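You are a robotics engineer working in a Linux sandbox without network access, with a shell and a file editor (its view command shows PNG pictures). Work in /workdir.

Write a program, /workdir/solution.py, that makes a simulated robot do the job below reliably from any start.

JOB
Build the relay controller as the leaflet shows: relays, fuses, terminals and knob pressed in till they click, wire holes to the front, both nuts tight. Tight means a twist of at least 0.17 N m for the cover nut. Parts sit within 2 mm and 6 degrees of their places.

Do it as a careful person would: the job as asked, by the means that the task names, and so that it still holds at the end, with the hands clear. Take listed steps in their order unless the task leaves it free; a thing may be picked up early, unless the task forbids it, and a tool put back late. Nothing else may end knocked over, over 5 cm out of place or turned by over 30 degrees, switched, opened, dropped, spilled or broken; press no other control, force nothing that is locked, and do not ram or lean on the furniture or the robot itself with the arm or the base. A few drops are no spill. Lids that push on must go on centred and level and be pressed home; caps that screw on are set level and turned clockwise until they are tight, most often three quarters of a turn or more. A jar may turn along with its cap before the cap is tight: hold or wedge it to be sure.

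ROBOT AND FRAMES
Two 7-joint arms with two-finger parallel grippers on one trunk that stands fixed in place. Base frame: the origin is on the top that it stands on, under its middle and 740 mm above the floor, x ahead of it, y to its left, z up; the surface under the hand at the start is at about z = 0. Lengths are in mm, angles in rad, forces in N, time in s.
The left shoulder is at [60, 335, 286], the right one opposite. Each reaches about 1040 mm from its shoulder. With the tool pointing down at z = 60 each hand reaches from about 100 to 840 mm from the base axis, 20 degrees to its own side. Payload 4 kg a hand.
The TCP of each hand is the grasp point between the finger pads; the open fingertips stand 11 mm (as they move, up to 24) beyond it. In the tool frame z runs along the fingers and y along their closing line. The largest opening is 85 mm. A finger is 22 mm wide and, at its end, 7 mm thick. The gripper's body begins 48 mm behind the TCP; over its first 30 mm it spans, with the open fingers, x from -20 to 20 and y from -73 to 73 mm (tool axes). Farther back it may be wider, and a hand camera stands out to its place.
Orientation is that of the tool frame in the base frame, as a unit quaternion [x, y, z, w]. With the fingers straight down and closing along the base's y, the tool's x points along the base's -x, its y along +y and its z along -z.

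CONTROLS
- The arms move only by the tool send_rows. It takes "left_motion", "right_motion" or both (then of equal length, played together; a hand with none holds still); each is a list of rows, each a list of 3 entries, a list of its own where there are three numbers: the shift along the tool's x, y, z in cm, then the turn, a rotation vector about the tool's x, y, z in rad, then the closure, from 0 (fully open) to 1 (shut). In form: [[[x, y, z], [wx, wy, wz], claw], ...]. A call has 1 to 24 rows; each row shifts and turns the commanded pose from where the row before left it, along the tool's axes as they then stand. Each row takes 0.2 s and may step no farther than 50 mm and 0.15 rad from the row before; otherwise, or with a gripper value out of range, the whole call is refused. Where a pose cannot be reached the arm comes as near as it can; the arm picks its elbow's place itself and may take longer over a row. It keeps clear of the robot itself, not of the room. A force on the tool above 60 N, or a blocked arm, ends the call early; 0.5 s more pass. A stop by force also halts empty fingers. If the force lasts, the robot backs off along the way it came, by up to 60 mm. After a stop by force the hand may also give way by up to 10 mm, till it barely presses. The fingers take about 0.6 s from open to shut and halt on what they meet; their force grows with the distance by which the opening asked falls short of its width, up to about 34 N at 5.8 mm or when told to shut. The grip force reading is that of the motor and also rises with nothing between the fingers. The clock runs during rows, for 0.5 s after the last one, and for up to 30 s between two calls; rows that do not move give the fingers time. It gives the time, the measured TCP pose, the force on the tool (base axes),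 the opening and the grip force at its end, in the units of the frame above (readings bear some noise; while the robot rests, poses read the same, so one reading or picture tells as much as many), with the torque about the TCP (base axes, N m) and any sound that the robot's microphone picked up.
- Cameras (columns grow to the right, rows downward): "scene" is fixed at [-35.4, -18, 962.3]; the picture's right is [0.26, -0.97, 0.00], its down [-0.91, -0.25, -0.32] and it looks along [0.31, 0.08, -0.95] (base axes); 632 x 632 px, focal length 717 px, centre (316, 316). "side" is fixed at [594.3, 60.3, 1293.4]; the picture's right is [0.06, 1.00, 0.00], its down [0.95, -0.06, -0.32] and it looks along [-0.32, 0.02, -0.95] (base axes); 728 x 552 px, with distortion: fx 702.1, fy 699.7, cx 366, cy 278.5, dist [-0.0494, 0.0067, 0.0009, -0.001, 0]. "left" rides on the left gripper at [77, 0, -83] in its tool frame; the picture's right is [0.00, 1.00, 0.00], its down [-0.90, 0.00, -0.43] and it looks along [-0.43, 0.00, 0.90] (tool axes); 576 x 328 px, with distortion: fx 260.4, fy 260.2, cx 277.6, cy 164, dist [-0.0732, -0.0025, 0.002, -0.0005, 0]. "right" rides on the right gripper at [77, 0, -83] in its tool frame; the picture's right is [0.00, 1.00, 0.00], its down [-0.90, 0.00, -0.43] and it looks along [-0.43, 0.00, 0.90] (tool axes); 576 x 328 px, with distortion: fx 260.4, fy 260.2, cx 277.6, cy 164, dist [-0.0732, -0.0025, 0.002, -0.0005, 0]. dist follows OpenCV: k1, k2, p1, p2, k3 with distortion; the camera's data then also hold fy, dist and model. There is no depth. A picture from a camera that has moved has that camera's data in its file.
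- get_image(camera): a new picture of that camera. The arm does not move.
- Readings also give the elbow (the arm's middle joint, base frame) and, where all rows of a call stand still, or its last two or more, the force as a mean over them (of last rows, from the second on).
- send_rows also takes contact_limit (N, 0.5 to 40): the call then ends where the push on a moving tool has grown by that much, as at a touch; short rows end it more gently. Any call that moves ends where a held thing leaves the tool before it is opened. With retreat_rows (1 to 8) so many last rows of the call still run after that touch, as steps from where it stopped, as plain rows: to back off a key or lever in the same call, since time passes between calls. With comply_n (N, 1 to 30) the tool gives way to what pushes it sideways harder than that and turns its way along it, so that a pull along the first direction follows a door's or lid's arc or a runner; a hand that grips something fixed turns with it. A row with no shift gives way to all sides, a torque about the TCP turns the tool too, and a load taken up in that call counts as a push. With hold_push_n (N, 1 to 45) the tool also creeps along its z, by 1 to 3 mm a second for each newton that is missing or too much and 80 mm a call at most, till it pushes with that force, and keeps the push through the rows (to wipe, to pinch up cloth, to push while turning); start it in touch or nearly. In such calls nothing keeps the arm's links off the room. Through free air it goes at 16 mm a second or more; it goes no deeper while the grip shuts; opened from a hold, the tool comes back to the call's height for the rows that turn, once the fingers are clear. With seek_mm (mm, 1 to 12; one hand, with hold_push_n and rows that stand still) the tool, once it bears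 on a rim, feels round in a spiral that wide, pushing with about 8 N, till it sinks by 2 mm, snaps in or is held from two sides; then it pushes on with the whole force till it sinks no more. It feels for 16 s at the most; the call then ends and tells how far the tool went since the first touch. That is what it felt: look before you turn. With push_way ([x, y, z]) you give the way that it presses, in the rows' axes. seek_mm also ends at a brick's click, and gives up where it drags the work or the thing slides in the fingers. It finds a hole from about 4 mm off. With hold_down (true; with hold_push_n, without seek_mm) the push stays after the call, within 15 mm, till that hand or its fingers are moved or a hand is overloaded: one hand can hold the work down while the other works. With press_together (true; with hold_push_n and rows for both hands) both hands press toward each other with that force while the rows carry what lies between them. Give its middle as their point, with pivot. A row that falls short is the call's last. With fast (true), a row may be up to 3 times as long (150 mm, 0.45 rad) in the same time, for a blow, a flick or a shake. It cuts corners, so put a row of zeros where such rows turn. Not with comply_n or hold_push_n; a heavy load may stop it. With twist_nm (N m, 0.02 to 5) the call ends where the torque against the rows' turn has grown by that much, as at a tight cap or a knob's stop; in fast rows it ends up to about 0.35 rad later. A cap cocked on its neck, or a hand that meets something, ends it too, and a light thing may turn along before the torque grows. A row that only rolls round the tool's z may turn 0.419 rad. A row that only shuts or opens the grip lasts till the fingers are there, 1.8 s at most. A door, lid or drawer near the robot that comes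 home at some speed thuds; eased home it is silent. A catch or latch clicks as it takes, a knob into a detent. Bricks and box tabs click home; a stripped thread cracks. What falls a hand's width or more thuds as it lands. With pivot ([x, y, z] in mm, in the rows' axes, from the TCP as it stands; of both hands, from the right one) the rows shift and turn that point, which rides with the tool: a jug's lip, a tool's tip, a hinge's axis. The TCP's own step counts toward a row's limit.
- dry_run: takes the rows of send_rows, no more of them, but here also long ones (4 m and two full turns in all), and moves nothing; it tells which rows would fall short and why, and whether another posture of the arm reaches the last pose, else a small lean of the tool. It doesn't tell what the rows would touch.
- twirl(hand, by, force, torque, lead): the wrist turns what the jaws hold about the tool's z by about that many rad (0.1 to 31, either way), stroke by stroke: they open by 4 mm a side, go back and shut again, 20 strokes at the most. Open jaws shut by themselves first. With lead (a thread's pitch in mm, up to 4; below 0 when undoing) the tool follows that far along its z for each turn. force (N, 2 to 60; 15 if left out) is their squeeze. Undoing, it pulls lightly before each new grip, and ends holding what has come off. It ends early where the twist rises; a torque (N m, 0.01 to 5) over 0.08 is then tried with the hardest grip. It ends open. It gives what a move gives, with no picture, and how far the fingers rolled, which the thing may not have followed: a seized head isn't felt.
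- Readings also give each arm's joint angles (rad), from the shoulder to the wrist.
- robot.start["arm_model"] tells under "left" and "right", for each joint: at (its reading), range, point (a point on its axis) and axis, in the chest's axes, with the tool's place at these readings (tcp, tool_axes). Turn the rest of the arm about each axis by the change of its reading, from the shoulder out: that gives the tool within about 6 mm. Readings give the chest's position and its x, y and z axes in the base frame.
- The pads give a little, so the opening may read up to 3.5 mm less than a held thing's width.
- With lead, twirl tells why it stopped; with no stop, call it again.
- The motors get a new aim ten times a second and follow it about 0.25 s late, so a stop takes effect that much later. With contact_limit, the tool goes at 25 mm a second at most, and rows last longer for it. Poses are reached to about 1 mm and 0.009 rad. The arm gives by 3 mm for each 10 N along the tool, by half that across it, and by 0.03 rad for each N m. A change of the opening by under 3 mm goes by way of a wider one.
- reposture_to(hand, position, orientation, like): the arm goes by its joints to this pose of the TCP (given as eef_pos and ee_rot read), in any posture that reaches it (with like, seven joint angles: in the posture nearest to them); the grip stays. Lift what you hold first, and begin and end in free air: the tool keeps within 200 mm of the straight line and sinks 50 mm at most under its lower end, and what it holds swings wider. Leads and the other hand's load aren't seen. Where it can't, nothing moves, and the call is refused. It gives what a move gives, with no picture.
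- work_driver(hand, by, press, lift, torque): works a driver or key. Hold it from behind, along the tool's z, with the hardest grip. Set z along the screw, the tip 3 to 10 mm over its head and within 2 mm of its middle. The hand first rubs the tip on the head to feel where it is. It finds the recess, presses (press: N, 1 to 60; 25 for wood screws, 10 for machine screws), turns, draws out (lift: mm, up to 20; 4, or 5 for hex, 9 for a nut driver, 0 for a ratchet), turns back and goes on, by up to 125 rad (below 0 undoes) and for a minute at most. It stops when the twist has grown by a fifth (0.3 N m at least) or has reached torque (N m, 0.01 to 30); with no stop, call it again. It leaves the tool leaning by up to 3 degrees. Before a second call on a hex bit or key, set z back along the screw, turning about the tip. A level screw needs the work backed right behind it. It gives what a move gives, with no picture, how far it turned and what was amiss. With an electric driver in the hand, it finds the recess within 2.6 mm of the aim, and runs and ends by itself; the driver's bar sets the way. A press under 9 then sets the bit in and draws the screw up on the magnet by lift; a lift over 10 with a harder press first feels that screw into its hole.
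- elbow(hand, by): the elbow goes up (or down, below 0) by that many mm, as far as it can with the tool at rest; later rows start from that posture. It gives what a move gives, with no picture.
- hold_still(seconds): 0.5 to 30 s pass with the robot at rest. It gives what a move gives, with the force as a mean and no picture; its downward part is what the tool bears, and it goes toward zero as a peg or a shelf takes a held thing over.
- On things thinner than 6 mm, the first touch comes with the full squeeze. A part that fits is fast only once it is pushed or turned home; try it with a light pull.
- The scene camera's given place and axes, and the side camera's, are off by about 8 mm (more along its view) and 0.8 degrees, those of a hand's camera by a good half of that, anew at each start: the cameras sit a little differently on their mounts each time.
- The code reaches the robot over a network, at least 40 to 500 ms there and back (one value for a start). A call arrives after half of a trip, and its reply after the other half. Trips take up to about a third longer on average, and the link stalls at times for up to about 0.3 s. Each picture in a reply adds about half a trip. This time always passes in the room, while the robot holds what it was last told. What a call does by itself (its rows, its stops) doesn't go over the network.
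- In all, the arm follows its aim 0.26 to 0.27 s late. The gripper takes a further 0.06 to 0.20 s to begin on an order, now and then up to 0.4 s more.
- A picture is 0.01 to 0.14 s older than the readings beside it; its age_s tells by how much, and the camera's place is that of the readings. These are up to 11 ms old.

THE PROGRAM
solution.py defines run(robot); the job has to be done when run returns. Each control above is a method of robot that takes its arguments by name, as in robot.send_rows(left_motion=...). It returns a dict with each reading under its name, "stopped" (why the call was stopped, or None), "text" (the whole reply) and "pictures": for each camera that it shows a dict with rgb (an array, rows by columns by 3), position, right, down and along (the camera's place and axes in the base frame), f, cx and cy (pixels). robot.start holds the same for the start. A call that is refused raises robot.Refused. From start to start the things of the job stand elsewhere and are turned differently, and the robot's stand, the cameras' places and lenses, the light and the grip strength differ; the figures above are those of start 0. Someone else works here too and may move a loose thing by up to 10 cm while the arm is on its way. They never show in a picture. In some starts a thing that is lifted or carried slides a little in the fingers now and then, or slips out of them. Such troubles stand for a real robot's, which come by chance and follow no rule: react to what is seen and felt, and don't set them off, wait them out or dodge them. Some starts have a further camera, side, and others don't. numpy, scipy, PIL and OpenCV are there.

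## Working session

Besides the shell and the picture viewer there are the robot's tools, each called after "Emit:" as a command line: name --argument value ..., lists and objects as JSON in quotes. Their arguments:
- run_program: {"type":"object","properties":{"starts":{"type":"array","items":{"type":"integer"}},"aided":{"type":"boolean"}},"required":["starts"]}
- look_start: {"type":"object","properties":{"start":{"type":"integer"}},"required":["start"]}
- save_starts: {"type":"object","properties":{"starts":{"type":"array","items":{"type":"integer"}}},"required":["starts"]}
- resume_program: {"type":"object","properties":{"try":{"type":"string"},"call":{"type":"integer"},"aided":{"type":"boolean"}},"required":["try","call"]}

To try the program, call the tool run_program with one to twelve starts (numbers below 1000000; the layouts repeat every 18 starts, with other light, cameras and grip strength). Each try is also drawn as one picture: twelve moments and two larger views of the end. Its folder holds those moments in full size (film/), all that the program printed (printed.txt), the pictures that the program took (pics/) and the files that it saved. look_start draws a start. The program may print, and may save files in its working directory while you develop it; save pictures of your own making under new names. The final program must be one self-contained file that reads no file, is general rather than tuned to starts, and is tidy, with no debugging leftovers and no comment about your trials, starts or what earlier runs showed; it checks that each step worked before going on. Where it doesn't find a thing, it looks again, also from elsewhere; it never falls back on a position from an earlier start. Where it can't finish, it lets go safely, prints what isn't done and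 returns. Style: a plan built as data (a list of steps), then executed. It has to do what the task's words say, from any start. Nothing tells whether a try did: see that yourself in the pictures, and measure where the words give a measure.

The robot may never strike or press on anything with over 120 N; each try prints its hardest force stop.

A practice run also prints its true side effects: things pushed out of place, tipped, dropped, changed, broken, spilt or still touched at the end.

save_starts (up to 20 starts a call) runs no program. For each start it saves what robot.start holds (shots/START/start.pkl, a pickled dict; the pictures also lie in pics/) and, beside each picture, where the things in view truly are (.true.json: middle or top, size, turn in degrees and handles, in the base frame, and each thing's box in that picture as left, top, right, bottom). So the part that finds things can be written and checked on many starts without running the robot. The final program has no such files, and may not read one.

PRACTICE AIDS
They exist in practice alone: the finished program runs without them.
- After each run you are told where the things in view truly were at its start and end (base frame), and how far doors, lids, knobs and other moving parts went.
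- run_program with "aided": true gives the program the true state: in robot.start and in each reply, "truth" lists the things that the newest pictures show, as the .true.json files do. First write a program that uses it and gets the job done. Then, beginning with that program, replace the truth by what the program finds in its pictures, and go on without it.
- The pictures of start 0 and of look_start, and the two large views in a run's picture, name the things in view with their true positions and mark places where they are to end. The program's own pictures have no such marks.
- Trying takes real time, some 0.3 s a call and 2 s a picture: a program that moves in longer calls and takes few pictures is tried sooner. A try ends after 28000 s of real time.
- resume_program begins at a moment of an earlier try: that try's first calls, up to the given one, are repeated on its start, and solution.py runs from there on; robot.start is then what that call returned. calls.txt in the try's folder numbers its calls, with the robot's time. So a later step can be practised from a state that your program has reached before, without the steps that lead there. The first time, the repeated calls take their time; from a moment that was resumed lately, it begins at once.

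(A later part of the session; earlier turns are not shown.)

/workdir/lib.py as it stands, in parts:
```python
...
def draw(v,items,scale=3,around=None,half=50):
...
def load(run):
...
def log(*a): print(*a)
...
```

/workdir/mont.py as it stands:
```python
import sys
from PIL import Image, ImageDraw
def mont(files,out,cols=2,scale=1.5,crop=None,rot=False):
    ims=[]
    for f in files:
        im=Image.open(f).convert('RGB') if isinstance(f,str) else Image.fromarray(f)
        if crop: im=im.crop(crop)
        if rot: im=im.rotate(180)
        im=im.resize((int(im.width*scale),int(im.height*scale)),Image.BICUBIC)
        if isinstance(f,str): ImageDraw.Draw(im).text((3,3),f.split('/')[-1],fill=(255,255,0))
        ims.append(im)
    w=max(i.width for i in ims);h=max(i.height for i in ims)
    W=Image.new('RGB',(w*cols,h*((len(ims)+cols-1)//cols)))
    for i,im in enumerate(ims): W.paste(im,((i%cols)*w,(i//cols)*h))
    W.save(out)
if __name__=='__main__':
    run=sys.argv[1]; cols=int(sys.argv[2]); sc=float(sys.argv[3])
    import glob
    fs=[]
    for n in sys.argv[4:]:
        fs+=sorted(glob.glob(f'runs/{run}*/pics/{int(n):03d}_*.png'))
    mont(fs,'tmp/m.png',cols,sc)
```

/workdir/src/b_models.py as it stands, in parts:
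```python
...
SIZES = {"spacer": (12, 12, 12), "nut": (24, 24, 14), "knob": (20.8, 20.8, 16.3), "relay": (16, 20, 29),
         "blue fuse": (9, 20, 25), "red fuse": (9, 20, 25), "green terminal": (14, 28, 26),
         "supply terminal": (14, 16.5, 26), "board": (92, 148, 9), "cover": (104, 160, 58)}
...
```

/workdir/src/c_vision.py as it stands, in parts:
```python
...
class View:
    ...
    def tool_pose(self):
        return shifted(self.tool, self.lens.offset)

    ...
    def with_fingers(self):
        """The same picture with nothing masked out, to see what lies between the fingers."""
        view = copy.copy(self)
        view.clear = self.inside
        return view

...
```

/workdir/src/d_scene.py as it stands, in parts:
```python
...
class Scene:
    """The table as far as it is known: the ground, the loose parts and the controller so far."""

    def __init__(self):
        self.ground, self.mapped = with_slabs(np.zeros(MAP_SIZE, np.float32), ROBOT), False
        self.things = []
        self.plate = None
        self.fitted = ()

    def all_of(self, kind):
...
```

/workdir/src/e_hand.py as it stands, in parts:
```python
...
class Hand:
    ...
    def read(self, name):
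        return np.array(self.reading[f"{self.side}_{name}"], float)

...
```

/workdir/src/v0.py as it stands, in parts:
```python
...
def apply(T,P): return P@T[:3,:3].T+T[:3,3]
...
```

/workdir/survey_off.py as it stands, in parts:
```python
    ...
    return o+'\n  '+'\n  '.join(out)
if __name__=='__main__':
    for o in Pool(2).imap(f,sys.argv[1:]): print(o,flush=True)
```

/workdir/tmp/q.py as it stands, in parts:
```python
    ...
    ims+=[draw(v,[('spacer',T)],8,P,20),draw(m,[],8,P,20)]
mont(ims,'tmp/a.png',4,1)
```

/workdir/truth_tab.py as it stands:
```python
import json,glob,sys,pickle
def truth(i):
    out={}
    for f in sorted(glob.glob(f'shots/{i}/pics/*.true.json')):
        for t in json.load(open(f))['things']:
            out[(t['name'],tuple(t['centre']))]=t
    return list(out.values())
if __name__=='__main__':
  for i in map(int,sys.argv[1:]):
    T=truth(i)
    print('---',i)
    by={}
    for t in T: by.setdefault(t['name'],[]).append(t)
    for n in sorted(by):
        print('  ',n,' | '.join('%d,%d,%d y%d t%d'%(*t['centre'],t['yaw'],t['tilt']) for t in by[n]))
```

```bash
cd /workdir && for k in relay fuse terminal nut; do echo "## $k"; python3 summ.py 016 $k; done
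```

```text
## relay
54 s5 F0.75 | r  L0 w16 s0.73 a1.79 l4.60 t-3 (0.2 0.1 7.0) P18 SNAP (0.5 -0.3 1.0) C0.84
54 s6 F0.75 | r  L0 w16 s0.77 a0.20 l6.20 t-0 (0.2 0.2 5.4) P18 SNAP (0.1 1.1 -0.8) C0.74
54 s7 F0.72 | r  L0 w16 s0.78 a0.02 l4.72 t0 (-0.0 -0.3 5.6) P18 SNAP (-0.2 -3.4 -0.7) C0.79
55 s5 F0.71 | r  L0 w16 s0.80 a0.17 l4.96 t-0 (0.4 -0.2 5.4) P18 SNAP (0.7 -3.3 -0.6) C0.85
55 s6 F0.77 | r  L0 w16 s0.80 a0.23 l5.94 t-0 (-0.2 0.3 5.0) P18 SNAP (0.1 0.7 -0.6) C0.80
55 s7 F0.78 | r  L0 w16 s0.78 a3.12 l7.52 t-2 (-0.1 0.0 6.1) P18 SNAP (-1.4 1.2 -0.3) C0.63
57 s5 F0.76 | r  L0 w16 s0.75 a0.29 l3.33 t0 (-0.4 -0.0 5.2) P18 SNAP (-0.3 0.7 -1.0) C0.79
57 s6 F0.73 | r  L0 w16 s0.75 a0.11 l4.07 t-0 (-0.1 -0.8 5.3) P18 SNAP (-2.8 -2.2 -0.2) C0.65
57 s7 F0.77 | r  L0 w16 s0.77 a0.39 l3.72 t0 (0.3 -0.5 3.0) P18 SNAP (-1.2 -0.3 -0.9) C0.62
58 s5 F0.71 | r  L0 w16 s0.69 a0.69 l7.25 t5 (-0.0 0.3 4.7) P18 SNAP (0.1 0.8 -0.6) C0.67
58 s6 F0.69 | r  L0 w16 s0.79 a0.19 l5.55 t-0 (-0.0 0.0 5.8) P18 SNAP (-1.4 -2.4 -0.0) C0.76
58 s7 F0.77 | r  L0 w16 s0.75 a0.92 l6.04 t0 (0.5 0.2 7.6) P18 SNAP (-0.6 0.8 1.1) C0.70
59 s5 F0.77 | r  L0 w16 s0.80 a0.42 l3.73 t1 (-0.4 -0.3 5.7) P18 SNAP (-1.4 0.8 -0.8) C0.74
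59 s6 F0.75 | r  L0 w16 s0.81 a0.40 l6.04 t0 (0.3 -0.5 5.1) P18 SNAP (2.2 2.8 -0.4) C0.53
59 s7 F0.78 | r  L0 w16 s0.75 a0.39 l4.57 t-1 (-0.1 -0.8 5.5) P18 SNAP (-1.3 0.1 -1.2) C0.72
66 s5 F0.77 | r  L0 w16 s0.78 a0.28 l5.91 t-0 (0.4 -0.1 5.4) P18 SNAP (0.4 -1.4 -0.4) C0.81
66 s6 F0.77 | r  L0 w16 s0.76 a0.10 l5.82 t-0 (-0.2 -0.3 5.9) P18 (-1.8 2.5 2.3) P28 SNAP (-1.6 2.6 -1.0) C0.71
66 s7 F0.78 | r  L0 w16 s0.72 a0.03 l5.12 t-0 (-0.5 -0.7 5.5) P18 SNAP (-0.6 -1.5 -0.9) C0.74
67 s5 F0.78 | r  L0 w16 s0.82 a0.03 l4.08 t-0 (-0.6 0.3 5.5) P18 SNAP (-0.9 0.6 -1.0) C0.79
67 s6 F0.81 | l  L0 w16 s0.70 a0.36 l4.12 t0 (0.7 0.6 5.3) P18 SNAP (0.6 1.5 -0.8) C0.58
67 s7 F0.74 | r  L0 w16 s0.83 a0.10 l5.17 t0 (-0.7 -0.4 5.4) P18 SNAP (-1.5 0.8 -1.2) C0.63
69 s5 F0.79 | r  L0 w16 s0.82 a0.33 l4.66 t0 (0.1 -0.1 5.0) P18 SNAP (-0.9 -3.5 -0.8) C0.85
69 s6 F0.77 | r  L0 w16 s0.79 a0.70 l8.20 t1 (-0.3 -0.0 7.3) P18 SNAP (-0.6 -3.3 1.3) C0.81
69 s7 F0.78 | r  L0 w16 s0.76 a0.49 l5.36 t0 (-0.1 -0.9 5.2) P18 SNAP (-1.1 -1.0 -0.9) C0.78
70 s5 F0.73 | r  L0 w16 s0.78 a0.64 l4.07 t-1 (0.3 -0.2 5.0) P18 SNAP (-0.6 -1.0 -0.9) C0.77
70 s6 F0.79 | r  L0 w16 s0.80 a0.50 l4.97 t-0 (-0.2 0.1 5.7) P18 SNAP (0.2 0.3 -0.8) C0.71
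70 s7 F0.75 | l  L0 w16 s0.65 a0.55 l2.55 t0 (0.4 -0.7 5.7) P18 (0.3 3.0 1.3) P28 SNAP (1.0 2.2 -1.6) C0.51
71 s5 F0.75 | r  L0 w16 s0.69 a0.32 l3.48 t-0 (0.3 -0.2 5.5) P18 SNAP (-0.0 -0.7 -0.9) C0.75
71 s6 F0.74 | r  L0 w16 s0.73 a0.12 l5.51 t1 (-1.0 -0.2 5.8) P18 SNAP (1.9 -1.5 -0.5) C0.70
71 s7 F0.77 | r  L0 w16 s0.76 a0.14 l5.31 t1 (-0.7 0.4 5.1) P18 SNAP (-1.5 -2.4 -0.5) C0.74
## fuse
54 s8 F0.59 | l  L0 w9 s0.63 a0.45 l4.44 t-0 (-0.5 0.7 4.7) P18 SNAP (0.3 0.3 -1.1) C0.49
54 s9 F0.72 | l  L0 w9 s0.58 a0.61 l1.88 t-2 (0.3 -0.1 4.7) P18 SNAP (0.4 0.4 -1.3) C0.57
55 s8 F0.52 | l  L0 w9 s0.57 a0.16 l5.36 t-1 (0.5 0.0 4.5) P18 SNAP (-0.2 -0.5 -1.3) C0.47
55 s9 F0.67 | l  L0 w9 s0.58 a0.51 l4.76 t-1 (-0.3 -0.1 4.6) P18 SNAP (0.2 -1.0 -1.4) C0.68
57 s8 F0.66 | l  L0 w9 s0.50 a0.15 l3.47 t-0 (-0.4 -0.3 5.4) P18 SNAP (-0.6 0.5 -1.1) C0.42
57 s9 F0.74 | l  L0 w9 s0.51 a0.74 l-0.31 t1 (0.4 0.1 5.3) P18 SNAP (-0.1 -1.2 -1.2) C0.47
58 s8 F0.64 | l  L0 w9 s0.62 a0.09 l2.72 t-0 (0.8 -0.1 4.6) P18 SNAP (0.7 0.6 -1.2) C0.48
58 s9 F0.76 | l  L0 w9 s0.66 a0.18 l3.77 t0 (-0.3 -0.1 4.9) P18 SNAP (0.7 0.7 -0.9) C0.68
59 s8 F0.42 | r  L45 w20 s0.54 a3.27 l3.74 t-12 !!blue fuse the blue fuse has met something  | r  L45 w20 s0.59 a3.34 l-5.53 t19 F0.65 | r via L75 w20 s0.60 a0.13 l5.08 t3 !!blue fuse the right arm refuses: it found  F0.52 | l via L90 w20 s0.54 a0.16 l6.55 t-3 !!blue fuse the blue fuse is no longer where !!blue fuse the blue fuse is no longer where !!blue fuse the blue fuse is no longer where !!blue fuse the blue fus
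66 s8 F0.74 | r  L0 w9 s0.51 a0.25 l3.22 t-0 (-0.1 -0.2 5.1) P18 SNAP (0.2 0.1 -1.1) C0.37
66 s9 F0.77 | r  L10 w9 s0.60 a0.20 l6.45 t-1 (-0.4 0.2 4.6) P18 SNAP (-0.5 1.6 -0.8) C0.67
67 s8 F0.66 | l  L0 w9 s0.56 a2.51 l-5.25 t-19 (0.0 -1.1 5.4) P18 (-1.4 0.5 4.6) P28 (-0.6 -0.7 -0.4) !!blue fuse the blue fuse cannot be fitted t | l  L0 w9 s0.52 a4.31 l-1.56 t5 F0.63 | l  L0 w9 s0.57 a0.56 l2.96 t-1 (0.1 0.0 4.8) P18 SNAP (0.5 0.4 -1.1) C0.47
67 s9 F0.78 | l  L10 w9 s0.65 a0.24 l2.55 t1 (0.1 -0.1 4.3) P18 SNAP (0.2 0.3 -1.6) C0.61
69 s8 F0.73 | r  L0 w9 s0.56 a0.29 l4.02 t-0 (-0.7 0.6 4.9) P18 SNAP (0.3 0.6 -1.0) C0.35
69 s9 F0.75 | r  L10 w9 s0.61 a0.67 l5.73 t-0 (0.4 -0.1 4.3) P18 SNAP (0.2 1.5 -1.1) C0.63
70 s8 F0.65 | l  L0 w9 s0.52 a0.33 l0.95 t-0 (-0.1 -0.3 5.1) P18 SNAP (0.8 0.0 -1.0) C0.43
70 s9 F0.63 | l  L0 w9 s0.56 a0.27 l1.65 t-0 (0.6 0.1 5.1) P18 SNAP (1.0 0.7 -1.0) C0.51
71 s8 F0.71 | r  L0 w9 s0.37 a0.12 l1.57 t1 (0.1 -0.0 5.1) P18 SNAP (-0.3 0.5 -0.9) C0.32
71 s9 F0.72 | r  L10 w9 s0.63 a0.52 l6.31 t-2 (-0.2 0.2 4.8) P18 SNAP (0.9 0.7 -0.8) C0.67
## terminal
54 s10 F0.62 | l  L0 w14 s0.63 a0.49 l2.21 t-1 (-0.1 0.0 5.9) P18 SNAP (-0.3 2.4 -0.2) C0.59
54 s11 F0.65 | l  L0 w14 s0.61 a0.28 l2.98 t0 (-0.2 -0.6 5.5) P18 SNAP (-0.2 2.4 -0.5) C0.51
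54 s12 F0.60 | l  L0 w14 s0.40 a0.13 l0.81 t-0 (-0.5 -0.2 5.9) P18 (0.2 1.1 1.8) P28 SNAP (1.1 0.7 -1.9) C0.53
55 s10 F0.55 F0.66 F0.55 | l  L0 w14 s0.59 a0.11 l3.31 t-1 (-0.1 0.3 5.2) P18 SNAP (-2.7 1.3 -0.7) C0.52
55 s11 F0.53 F0.64 F0.61 | l  L0 w14 s0.63 a0.09 l3.65 t-0 (-0.1 0.5 5.1) P18 (1.5 2.1 1.7) P28 SNAP (1.4 1.2 -1.6) C0.46
55 s12 F0.60 | l  L0 w14 s0.45 a0.13 l3.46 t1 (-0.4 -0.5 5.2) P18 (-1.3 1.6 2.3) P28 SNAP (-0.7 0.9 -1.7) C0.58
57 s10 F0.63 | l  L0 w14 s0.61 a0.05 l3.02 t0 (-0.5 -0.0 5.5) P18 (0.5 1.8 2.1) P28 SNAP (0.5 1.4 -1.4) C0.56
57 s11 F0.62 | l  L0 w14 s0.60 a0.37 l1.80 t1 (0.1 0.6 5.2) P18 SNAP (-2.0 -1.9 -0.8) C0.57
57 s12 F0.67 | l  L0 w14 s0.52 a0.22 l0.80 t-1 (0.1 0.3 5.5) P18 SNAP (-2.3 1.6 -0.9) C0.43
58 s10 F0.68 | l  L0 w14 s0.69 a0.49 l3.25 t-0 (-0.0 0.1 8.6) P18 SNAP (-1.1 -0.6 2.6) C0.55
58 s11 F0.59 F0.63 | l via L110 w28 s0.48 a0.69 l1.19 t2 F0.52 !!green terminal the right arm refuses: it f | r  L32 w28 s0.54 a0.41 l3.95 t-2 F0.63 F0.67 !!green terminal the right arm refuses: it f | r  L58 w28 s0.60 a0.12 l1.97 t-1 F0.64 F0.55 | r  L45 w28 s0.55 a1.33 l4.30 t-7 (-0.3 0.2 1.9) P18 SNAP (-3.1 0.3 -1.6) C0.24
58 s12 F0.73 | l  L0 w14 s0.49 a0.20 l1.39 t-1 (0.1 0.1 5.3) P18 SNAP (0.6 0.5 -1.1) C0.57
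66 s10 F0.73 | r  L10 w14 s0.67 a0.22 l4.17 t1 (-0.0 -0.1 5.9) P18 SNAP (-0.8 -2.8 0.1) C0.60
66 s11 F0.67 | l  L0 w14 s0.68 a0.27 l3.45 t-1 (0.1 0.5 5.5) P18 SNAP (-0.6 0.3 -0.4) C0.55
66 s12 F0.73 | l  L0 w14 s0.39 a0.22 l1.83 t-0 (-0.1 0.1 5.8) P18 SNAP (-0.4 0.8 -0.3) C0.45
67 s10 F0.67 | l  L10 w14 s0.66 a0.36 l4.04 t-0 (0.1 -0.7 5.3) P18 SNAP (1.6 -3.1 -1.0) C0.45
67 s11 F0.68 | l  L0 w14 s0.66 a0.24 l3.60 t-0 (1.2 -0.1 5.4) P18 SNAP (1.1 0.4 -1.1) C0.60
67 s12 F0.73 | l  L0 w14 s0.51 a0.44 l2.61 t0 (-0.2 -0.5 5.5) P18 SNAP (-0.9 -3.3 -1.4) C0.37
69 s10 F0.70 | r  L10 w14 s0.66 a0.62 l4.65 t-0 (-0.1 0.5 5.3) P18 SNAP (1.8 -1.5 -0.5) C0.48
69 s11 F0.72 | l  L0 w14 s0.66 a0.20 l3.20 t-1 (-0.1 0.2 5.7) P18 SNAP (-1.4 3.1 -0.7) C0.57
69 s12 F0.73 | l  L0 w14 s0.51 a0.40 l0.86 t-0 (-0.1 -0.3 5.4) P18 SNAP (3.0 0.1 -0.9) C0.52
70 s10 F0.64 | l  L0 w14 s0.61 a0.34 l1.58 t2 (0.9 -0.0 5.6) P18 SNAP (-2.1 -0.6 -0.6) C0.54
70 s11 F0.62 | l  L0 w14 s0.63 a0.33 l1.85 t1 (0.3 0.1 5.5) P18 SNAP (0.6 2.9 -0.4) C0.55
70 s12 F0.69 | l  L0 w14 s0.52 a0.42 l-0.94 t-2 (0.7 -0.0 5.5) P18 SNAP (0.2 -0.1 -1.0) C0.54
71 s10 F0.70 | r  L10 w14 s0.65 a0.43 l4.58 t-1 (0.1 0.4 5.9) P18 SNAP (-3.7 -1.2 -0.5) C0.36
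71 s11 F0.71 | r  L0 w14 s0.62 a0.24 l3.50 t-1 (0.4 0.3 6.0) P18 SNAP (0.2 -0.1 -0.9) C0.64
71 s12 F0.74 | l  L0 w14 s0.47 a0.12 l3.11 t1 (0.2 -0.3 5.3) P18 SNAP (-1.9 1.6 -0.8) C0.46
## nut
54 s14 F0.57 !!nut the nut has slipped out of the fingers F0.53 | r  L0 w24 s0.42 a0.13 l-0.67 t-3 (0.0 -0.1 6.2) P5 (0.3 0.3 5.7) T (0.5 -1.2 4.0) T (-1.0 -0.2 2.6) T (0.3 -1.0 1.5) T (0.4 -0.7 1.5) C0.56
54 s15 !!nut no nut is in sight !!nut the nut is no longer where it was !!nut no nut is in sight !!nut no nut is in sight !!nut no nut is in sight !!nut no nut is in sight
55 s14 F0.54 | l  L0 w24 s0.58 a0.14 l4.75 t-4 (0.8 0.5 6.0) P5 (1.0 0.5 5.9) T (0.7 1.1 5.0) T (-0.2 0.9 3.4) T (1.1 2.0 2.4) T (1.4 1.7 2.0) C0.40
55 s15 F0.55 | r  L0 w24 s0.44 a0.21 l1.75 t-1 (0.2 0.4 6.3) P5 (-0.1 0.3 5.8) T (-0.4 0.3 4.2) T (-1.2 0.2 2.3) T (-1.4 -0.3 1.2) T (-1.2 -0.8 1.1) C0.52
57 s14 F0.63 | l  L0 w24 s0.58 a0.32 l2.88 t-1 (0.3 -0.1 5.8) P5 (0.1 -0.1 5.5) T (0.6 -0.2 3.9) T (0.6 0.4 1.3) T (-0.1 1.0 1.0) T (-0.5 0.5 0.7) C0.43
57 s15 F0.47 | r  L0 w24 s0.41 a0.76 l3.26 t-3 (-0.1 0.9 6.2) P5 (-0.6 0.8 5.7) T (-1.5 -0.4 3.9) T (-1.4 0.0 1.8) T (-1.7 -0.6 0.2) T (-1.6 -0.1 -0.6) C0.46
58 s14 F0.56 | l  L0 w24 s0.50 a0.12 l1.72 t-1 (-0.8 -0.2 6.1) P5 (-1.1 -0.7 5.7) T (-0.2 -0.0 3.3) T (-0.4 -0.3 2.1) T (-0.9 0.1 0.7) T (-1.7 1.0 1.1) C0.51
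58 s15 F0.50 | r  L0 w24 s0.48 a0.23 l0.51 t0 (-0.1 0.8 5.9) P5 (-0.3 0.8 5.0) T (-0.1 1.1 2.9) T (-0.5 1.6 1.5) T (0.2 0.5 0.1) T (-0.2 0.7 -0.2) C0.56
66 s14 F0.60 | l  L0 w24 s0.57 a0.44 l3.85 t-3 (0.3 -0.3 5.9) P5 (0.5 -0.3 5.8) T (-0.6 0.7 4.1) T (-0.2 0.7 2.5) T (-0.1 0.7 0.6) T (0.3 1.0 0.3) C0.34
66 s15 !!nut the nut is no longer where it was F0.54 | r  L0 w24 s0.39 a0.23 l3.08 t-2 (-0.1 0.4 6.1) P5 (-0.2 0.2 6.1) T (-1.3 -1.1 4.0) T (-1.4 -0.8 2.0) T (-1.9 -1.1 0.1) T (-2.0 -0.9 0.2) C0.55
67 s14 F0.52 | r  L0 w24 s0.47 a0.41 l2.89 t-2 (0.3 -0.2 5.9) P5 (0.5 0.0 5.0) T (0.2 -1.2 3.5) T (0.2 -1.4 1.7) T (0.5 -1.2 -0.8) T (0.1 -1.4 -1.8) C0.51
67 s15 F0.56 | r  L0 w24 s0.51 a0.47 l2.77 t-2 (0.5 1.5 13.0) P5 (-3.0 3.8 6.6) T (-3.4 2.5 7.2) !!nut the nut has slipped out of the fingers !!nut the plate is not in sight !!nut no nut is in sight !!nut no nut is in sight !!nut no nut is in sight !!nut no nut is in sight
69 s14 F0.61 | l  L0 w24 s0.54 a0.40 l2.98 t-2 (0.0 0.3 6.2) P5 (0.0 0.3 5.9) T (0.3 0.9 3.4) T (0.1 2.0 1.1) T (-0.3 2.6 -1.1) T (-0.9 2.9 -1.1) C0.52
69 s15 F0.63 | l  L0 w24 s0.53 a0.99 l4.22 t-6 (-0.2 0.7 13.6) P5 (-0.5 0.8 6.4) T (-0.4 1.4 6.9) T (-1.8 2.2 10.6) !!nut the nut has slipped out of the fingers !!nut no nut is in sight !!nut no nut is in sight !!nut no nut is in sight !!nut no nut is in sight !!nut no nut is in sight
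70 s14 F0.54 | r  L0 w24 s0.38 a0.75 l0.87 t-5 (-0.2 -0.1 6.0) P5 (-0.2 -0.4 5.9) T (-0.1 -1.2 4.4) T (-0.2 -1.3 2.5) T (0.1 -1.5 1.6) T (0.2 -1.3 1.3) C0.55
70 s15 F0.49 | r  L0 w24 s0.35 a0.33 l1.05 t-0 (-0.1 -0.2 6.0) P5 (-0.2 -0.3 5.6) T (-0.5 -0.6 3.8) T (-0.7 -1.1 2.2) T (-0.8 -1.0 0.6) T (-0.5 -1.3 0.3) C0.45
71 s14 F0.53 | r  L0 w24 s0.39 a0.52 l3.80 t-2 (-0.1 0.1 12.7) P5 (-1.4 -0.6 6.1) T (-1.4 -1.6 4.0) T (-0.9 -1.6 3.1) T (-1.6 -1.6 1.8) T (-1.8 -1.6 1.6) C0.58
71 s15 F0.50 | r  L0 w24 s0.36 a0.40 l3.64 t-3 (0.1 0.1 6.6) P5 (-3.8 -0.8 5.8) T (-4.6 -0.9 4.0) T (-5.0 -0.9 2.5) T (-5.2 -1.1 0.1) T (-5.3 -1.4 0.3) C0.17
```

```bash
cd /workdir && cat > loadpics.py <<'E'
from lib import *
import re
def loadpics(run):
    out=[]
    for blk in open(glob.glob(f'/workdir/runs/{run}*/log.txt')[0]).read().split('=====')[1:]:
        step=int(blk.split()[0])
        for l in blk.split('\n'):
            m=re.search(r'PIC (\d+)',l)
            if m: n=int(m.group(1))
            if l.startswith('load'): out.append((step,n,l))
    return out
if __name__=='__main__':
    ims=[]
    for a in sys.argv[1:]:
        s,st,*k=a.split(':');run=s if '_' in s else '016_start'+s;V=load(run)
        step,n,l=[e for e in loadpics(run) if e[0]==int(st)][int(k[0]) if k else 0]
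        v=V[n];kind,P=v.p['load'];T=v.tool_pose@P;print(a,n,l)
        c=apply(T,(0,0,SIZES[kind][2]/2))
        im=draw(v.with_fingers(),[(kind,T)],2,c,62);cv2.putText(im,a,(3,14),0,.5,(0,255,0));ims.append(im)
    mont(ims,'tmp/a.png',5,1)
E
python3 loadpics.py 55:7 54:5 55:6 69:6 58:5 67:8 67:8:2 69:15 67:15 69:14 71:16 55:16 54:3:1 54:3:2 54:3:3 58:3 69:3 71:2 59:8 58:11:3
```

```text
55:7 51 load relay [0.61 0.78 0.7  0.61] slide [-1.66  0.06  7.97] across 3.12 along 7.52 turn [-0.01 -2.01  0.61]
54:5 64 load relay [0.67 0.73 0.63 0.62] slide [-1.12 -0.06  4.81] across 1.79 along 4.60 turn [-0.26 -2.77  0.13]
55:6 47 load relay [0.8  0.63 0.61 0.64] slide [-3.42  0.21  4.86] across 0.23 along 5.94 turn [ 0.55 -0.29  0.52]
69:6 49 load relay [0.79 0.74 0.74 0.52] slide [-4.03 -0.09  7.18] across 0.70 along 8.20 turn [-0.18  0.51 -0.24]
58:5 127 load relay [0.66 0.69 0.63 0.53] slide [-3.58  0.18  6.34] across 0.69 along 7.25 turn [0.44 5.47 0.43]
67:8 54 load blue fuse [0.52 0.56 0.56 0.54] slide [ 5.05 -0.17 -2.88] across 2.51 along -5.25 turn [ -0.32 -19.35  -0.35]
67:8:2 66 load blue fuse [0.54 0.57 0.55 0.52] slide [-1.23  0.03  2.75] across 0.56 along 2.96 turn [ 0.1  -1.07 -0.04]
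69:15 90 load nut [0.53 0.5  0.42 0.33] slide [-3.26 -0.14  2.85] across 0.99 along 4.22 turn [-0.58 -5.72 -0.05]
67:15 99 load nut [0.51 0.4  0.49 0.38] slide [-2.    0.04  1.98] across 0.47 along 2.77 turn [ 0.12 -2.12  0.  ]
69:14 82 load nut [0.54 0.5  0.5  0.5 ] slide [-2.06 -0.12  2.19] across 0.40 along 2.98 turn [-0.31 -1.57 -0.01]
71:16 111 load knob [0.27 0.41 0.4  0.31] slide [ 0.62  0.16 -4.45] across 2.18 along -3.94 turn [ 0.5   0.75 -0.  ]
55:16 104 load knob [0.47 0.47 0.42 0.4 ] slide [ 0.08  0.15 -0.24] across 0.17 along -0.24 turn [ 0.34  0.19 -0.  ]
54:3:1 41 load spacer [0.34 0.48 0.4  0.49] slide [-6.52  0.01 -4.02] across 7.62 along 0.70 turn [ 0.01 13.17 -0.02]
54:3:2 42 load spacer [0.27 0.37 0.28 0.32] slide [4.85 0.07 9.24] across 9.67 along 3.93 turn [ 0.05  7.99 -0.11]
54:3:3 55 load spacer [0.44 0.39 0.41 0.43] slide [ 0.71  0.06 -0.8 ] across 0.10 along -1.07 turn [ 0.11 -1.38 -0.1 ]
58:3 34 load spacer [0.31 0.36 0.36 0.36] slide [7.35 0.1  1.29] across 6.68 along -3.33 turn [ 0.25  2.16 -0.01]
69:3 36 load spacer [0.35 0.39 0.42 0.39] slide [-4.55  0.01 -4.24] across 6.16 along -0.85 turn [ 0.14 21.44 -0.03]
71:2 30 load spacer [0.34 0.44 0.33 0.33] slide [3.87 0.07 4.43] across 5.74 along 1.27 turn [  0.22 -20.65   0.04]
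59:8 65 load blue fuse [0.49 0.54 0.51 0.29] slide [-4.77 -0.21  1.37] across 3.27 along 3.74 turn [ -0.63 -11.88  -0.32]
58:11:3 198 load green terminal [0.55 0.43 0.42 0.38] slide [-3.55  0.18  2.77] across 1.33 along 4.30 turn [ 0.28 -7.41  0.42]
```

View /workdir/tmp/a.png

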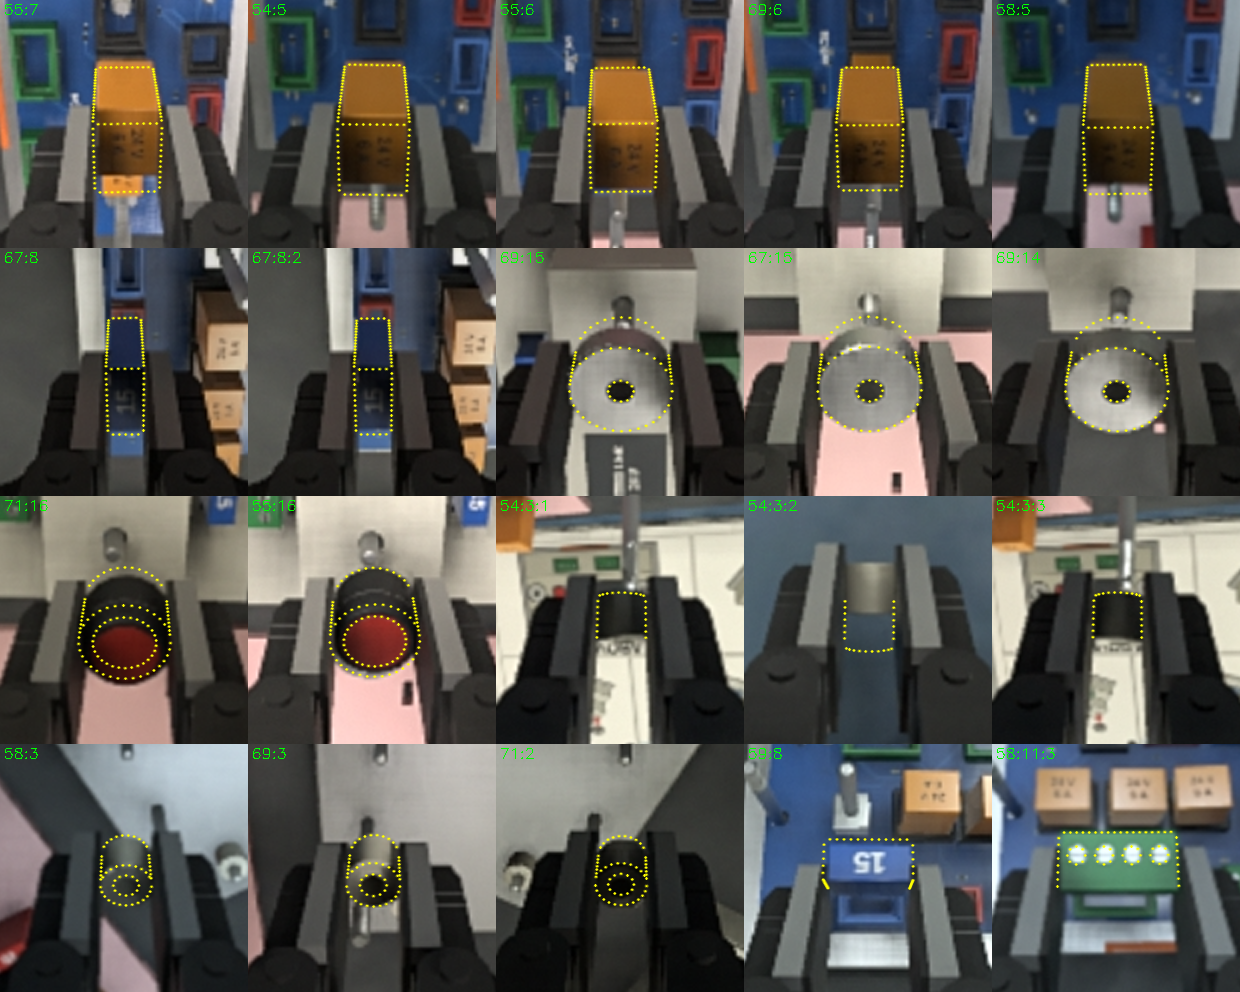

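```bash
cd /workdir && for s in 67 70 71; do echo "## $s"; grep "^controller\|^base\|=====\|^calibrated" runs/016_start$s/log.txt | sed 's/ tilt 0.0//; s/controller //; s/ 15.[0-9]* | yaw//' | awk '/=====/{printf "\n%s %s:", $2, $3; next} {printf " %s", $0}' | cut -c1-250; echo; done; sed -n '/===== 13/,/===== 14/p' runs/016_start70/log.txt | cut -c1-260 | tail -22;  sed -n '/===== 15/,/TROUBLE/p' runs/016_start67/log.txt | cut -c1-260 | tail -18
```

```text
## 67

0 spacer: calibrated right 6 (279.77 170.20 -0.4) 0.9086194536018446 [-1.12  3.37  3.26] [-0.88  0.17  0.67] [-0.83 -0.85  0.29] calibrated left 5 (279.64 169.96 -0.2) 0.897660631820987 [ 0.5  -0.65 -4.62] [0.14 0.1  0.57] [ 0.66  0.53 -0.01] (279.60
1 spacer: (279.96 170.02 -0.2) 0.85 base (279.98 170.08 -0.2)
2 spacer: (278.74 170.65 -0.1) 0.66 base (278.91 170.55 -0.1)
3 spacer: (280.28 170.02 -0.3) 0.86 base (280.39 170.08 -0.3)
4 board: (279.85 170.40 -0.3) 0.79 base (279.90 170.48 -0.3)
5 relay: (280.04 170.18 -0.5) 0.83 base (280.22 170.11 -0.5)
6 relay: (279.23 170.51 -0.2) 0.76 base (279.08 170.65 -0.3)
7 relay: (279.51 170.92 -0.4) 0.83 base (279.45 170.93 -0.4)
8 blue: (279.64 170.32 -0.3) 0.82 base (279.51 170.41 -0.3) (287.53 165.57 -0.5) 0.73 (286.95 165.28 -0.6) 0.77 base (287.09 165.18 -0.7)
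9 red: (286.71 165.36 -0.7) 0.75 base (286.82 165.30 -0.7)
10 green: (286.67 165.08 -0.5) 0.73 base (286.76 165.11 -0.6)
11 green: (286.63 165.09 -0.6) 0.70 base (286.82 165.13 -0.6)
12 supply: (287.42 165.52 -0.6) 0.59 base (287.36 165.61 -0.6)
13 cover: (286.56 164.97 -0.5) 0.67 base (286.65 165.22 -0.5)
14 nut: (286.36 164.70 -1.1) 0.61 base (286.25 165.75 -0.9)
15 nut: (287.60 165.47 -1.3) 0.74 base (288.05 172.20 -1.7) (287.18 165.33 -1.2) 0.64 (287.13 165.46 -1.2) 0.66 (287.25 165.43 -1.2) 0.63 (287.09 165.42 -1.2) 0.65

## 70

0 spacer: calibrated right 6 (329.95 120.59 0.0) 0.8516407846516193 [1.74 0.88 4.69] [ 0.   -0.59 -0.37] [1.23 0.45 0.25] calibrated left 6 (329.79 122.78 -0.5) 0.8857614558774102 [-2.86  9.15 11.34] [ 0.32 -0.33  0.79] [-0.89  1.77  0.68] (330.36 12
1 spacer: (330.20 123.52 -0.4) 0.93 base (330.21 123.54 -0.4)
2 spacer: (329.85 120.70 0.1) 0.81 base (329.85 120.66 0.1)
3 spacer: (330.13 123.82 -0.0) 0.64 (329.70 120.25 -0.0) 0.76 base (329.68 120.19 -0.0)
4 board: (329.77 120.59 -0.1) 0.79 base (329.80 120.52 -0.1)
5 relay: (329.71 120.60 -0.1) 0.79 base (329.74 120.66 -0.3)
6 relay: (329.71 120.37 0.0) 0.76 base (329.55 120.36 0.0)
7 relay: (329.13 122.93 -0.6) 0.74 base (329.17 123.09 -0.6)
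8 blue: (330.44 123.86 -0.7) 0.77 base (330.56 123.79 -0.7)
9 red: (329.99 123.34 -0.7) 0.71 base (330.14 123.24 -0.6)
10 green: (330.04 122.49 -0.8) 0.72 base (330.20 122.60 -0.8)
11 green: (328.90 122.71 -0.7) 0.65 base (328.94 122.72 -0.6)
12 supply: (328.99 123.46 -0.7) 0.57 base (328.97 123.47 -0.6)
13 cover: (329.61 123.22 -0.6) 0.69 base (329.74 123.14 -0.6)
14 nut: (329.33 121.38 0.0) 0.56 base (329.81 121.35 -0.0)
15 nut: (329.38 120.38 0.1) 0.66 base (329.63 120.82 0.5)
16 knob: (329.61 123.19 -0.8) 0.65 base (329.70 122.42 -1.0) (329.23 123.25 -0.7) 0.69 base (329.26 122.50 -0.8)

## 71

0 spacer: calibrated right 6 (329.91 -29.87 -0.1) 0.8869904231853888 [3.52 1.3  0.24] [-0.02 -0.17  0.65] [0.18 1.4  0.23] calibrated left 6 (329.83 -30.04 -0.2) 0.9142996443273711 [2.18 3.85 0.05] [ 0.23  0.23 -0.44] [-0.01 -0.91 -0.24] (329.54 -30.
1 spacer: (330.00 -30.00 -0.1) 0.87 base (330.02 -29.95 -0.1)
2 spacer: (329.49 -30.08 -0.1) 0.89 base (329.52 -30.10 -0.1)
3 spacer: (330.12 -29.59 -0.1) 0.81 base (330.17 -29.59 -0.2)
4 board: (330.03 -29.71 -0.1) 0.83 base (330.02 -29.79 -0.2) (329.89 -29.66 -0.1) 0.83 (330.34 -29.86 -0.1) 0.83 base (330.32 -29.86 -0.1)
5 relay: (330.34 -29.70 -0.1) 0.80 base (330.45 -29.53 -0.1)
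6 relay: (330.33 -30.05 -0.2) 0.78 base (330.45 -30.03 -0.2)
7 relay: (330.33 -29.91 -0.1) 0.80 base (330.44 -29.90 -0.1)
8 blue: (330.21 -29.91 -0.2) 0.73 base (330.11 -29.84 -0.2)
9 red: (330.13 -30.02 -0.3) 0.66 base (330.03 -30.06 -0.3)
10 green: (330.55 -29.99 -0.2) 0.67 base (330.69 -30.06 -0.3)
11 green: (329.64 -30.44 -0.1) 0.56 base (329.43 -30.25 -0.2)
12 supply: (329.88 -30.47 -0.1) 0.59 base (329.96 -30.30 -0.0)
13 cover: (329.91 -30.15 -0.3) 0.65 base (330.13 -30.07 -0.4)
14 nut: (330.26 -29.14 -0.6) 0.60 base (330.26 -28.77 -0.3)
15 nut: (330.30 -30.00 -0.3) 0.74 base (330.08 -29.68 0.0)
16 knob: (327.79 -30.61 -2.2) 0.65 base (327.59 -29.87 -2.3)

   #360 l t877 n24 (329.3 122.8 173.4 | yaw -90.8 tilt 0.4) F [-0.5 -0.4 -0.9] w45.2  
   #361 l t878 n1 (329.6 122.5 164.7 | yaw -90.8 tilt 0.5) F [ 0.1  0.7 -0.9] w45.2  
   #362 l PIC 87
load cover [0.82 0.39 0.3  0.4 ] slide [ 0.15  0.46 -0.3 ] across 0.46 along -0.33 turn [-0.24  0.2   0.17]
controller (329.61 123.22 15.80 | yaw -0.6 tilt 0.0) 0.69
base (329.74 123.14 15.80 | yaw -0.6 tilt 0.0)
   #363 l t880 n1 (329.5 122.6 165.0 | yaw -90.3 tilt 0.5) F [-0.5 -0.4 -0.6] w45.2  
   #364 l t882 n2 (329.5 122.5 146.2 | yaw -90.3 tilt 0.5) F [ 0.9  0.  -0.8] w45.2 cl=5 
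   #365 l t886 n17 (329.1 121.4 103.5 | yaw -90.3 tilt 0.5) F [-0.3  0.2 -0.4] w45.2 cl=5 stopped in row 13 (left hand): TOUCH
  short of the seat by [-0.34 -1.33 20.35] turned [-0.04  0.17  0.07]
   #366 l t898 n5 (331.6 115.4 95.0 | yaw -90.8 tilt 2.9) F [ 0.5 -0.5  0.7] w44.6 push=9 seek_mm=3 the left tool went since the first touch: [1.9, -6.8, -7.4] / stopped in row 5 (left hand): it sank and bears again, or is held from two sides
   #367 l t899 n4 (331.7 115.4 94.8 | yaw -90.8 tilt 2.9) F [ 0.  -0.5  0.5] w44.6 cl=5 stopped in row 2 (left hand): TOUCH
  short of the seat by [ 2.26 -7.33 11.65] turned [ 2.31  1.7  -0.42]
   #368 l t907 n5 (329.4 116.0 83.2 | yaw -90.1 tilt 1.5) F [-0.2  0.2  0.6] w45.2 push=9 seek_mm=3 the left tool went since the first touch: [-2.2, 0.7, -11.4] / stopped in row 5 (left hand): it sank and bears again, or is held from two sides
   #369 l t908 n1 (329.4 116.0 83.2 | yaw -90.0 tilt 1.5) F [ 0.2 -0.5 -0.5] w44.7 cl=5 stopped in row 1 (left hand): TOUCH
  short of the seat by [-0.04 -6.73  0.05] turned [-1.26 -0.24  0.4 ]
   #370 l t910 n1 (329.4 116.0 83.2 | yaw -90.1 tilt 1.5) F [-0.3  0.  -0.1] w51.6  
   #371 l t912 n4 (329.1 115.7 128.3 | yaw -90.0 tilt 1.4) F [0.8 0.2 0.8] w51.6  
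   #372 l PIC 88
confirm cover 0.74 [-0.01 -1.26  0.  ] 0.1
STATE 14 call 372 real 2537
===== 14 nut (0, 68, 58.0)
   #457 r t1217 n1 (190.7 204.6 39.0 | yaw -90.0 tilt 0.3) F [-0.1  0.1 -0.2] w23.5  
   #458 r t1219 n4 (190.7 204.2 62.8 | yaw -90.0 tilt 0.3) F [ 0.  -0.2 -0.3] w23.5  
   #459 r t1222 n9 (285.8 99.2 140.1 | yaw -90.8 tilt 0.3) F [-0.4 -0.4  0.1] w23.5  
   #460 r PIC 99
load nut [0.51 0.4  0.49 0.38] slide [-2.    0.04  1.98] across 0.47 along 2.77 turn [ 0.12 -2.12  0.  ]
controller (287.60 165.47 15.79 | yaw -1.3 tilt 0.0) 0.74
base (288.05 172.20 15.79 | yaw -1.7 tilt 0.0)
   #461 r t1225 n1 (286.4 106.8 139.0 | yaw -91.3 tilt 0.3) F [-0.4 -1.2 -0.4] w23.5  
   #462 r t1226 n2 (286.3 105.7 120.9 | yaw -91.2 tilt 0.3) F [ 0.3 -1.2 -0.4] w23.5 cl=5 
   #463 r t1228 n1 (287.0 103.5 118.5 | yaw -91.3 tilt 0.3) F [ 0.6 -0.3 -0.3] w23.5  
   #464 r t1229 n1 (286.2 104.2 118.6 | yaw -91.3 tilt 0.3) F [0.  0.2 0.4] w23.5  
   #465 r t1231 n6 (286.5 105.7 117.8 | yaw -91.3 tilt 0.3) F [-0.6  0.2 -0.4] w23.5 cl=3 stopped in row 2 (right hand): TOUCH
  short of the seat by [ 0.5   1.48 13.02] turned [-0.32  0.    0.43]
   #466 r t1237 n5 (283.0 108.0 111.4 | yaw -91.8 tilt 0.2) F [-0.6  0.5  1.2] w23.5 push=5 seek_mm=2 the right tool went since the first touch: [-3.4, 2.2, -6.4] / stopped in row 5 (right hand): it sank and bears again, or is held from two sides
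  short of the seat by [-3.    3.78  6.62] turned [ 0.16 -0.   -0.06]
   #467 r t1260 twirl (282.6 106.7 112.0 | yaw -141.9 tilt 0.3) F [0.6 0.4 0.2] M [0.03 0.   0.02] w0.0 by=12 fingers rolled: 4.014 / strokes: 2 / stopped: the grip shut on nothing
  short of the seat by [-3.4   2.48  7.22] turned [  0.25   0.25 -50.21]
TROUBLE nut the nut has slipped out of the fingers
```

```bash
cd /workdir && python3 - <<'E'
from lib import *
V=load('016_start59')
mont([V[i].rgb.astype(np.uint8) for i in (0,1,5,65)]+['start0/pics/000_side.png','runs/016_start59/pics/000_scene.png'],'tmp/a.png',2,1)
print(V[65].p['q'])
E
cat start0/pics/000_side.true.json | head -c 600; grep -h "leant\|hardest" runs/016*/log.txt | grep -c leant; grep -l "leant" runs/0*/log.txt
```

```text
[ 0.28  1.3  -1.04  0.88  0.34  1.78  2.12]
4
runs/016_start59/log.txtcat: start0/pics/000_side.true.json: No such file or directory
```

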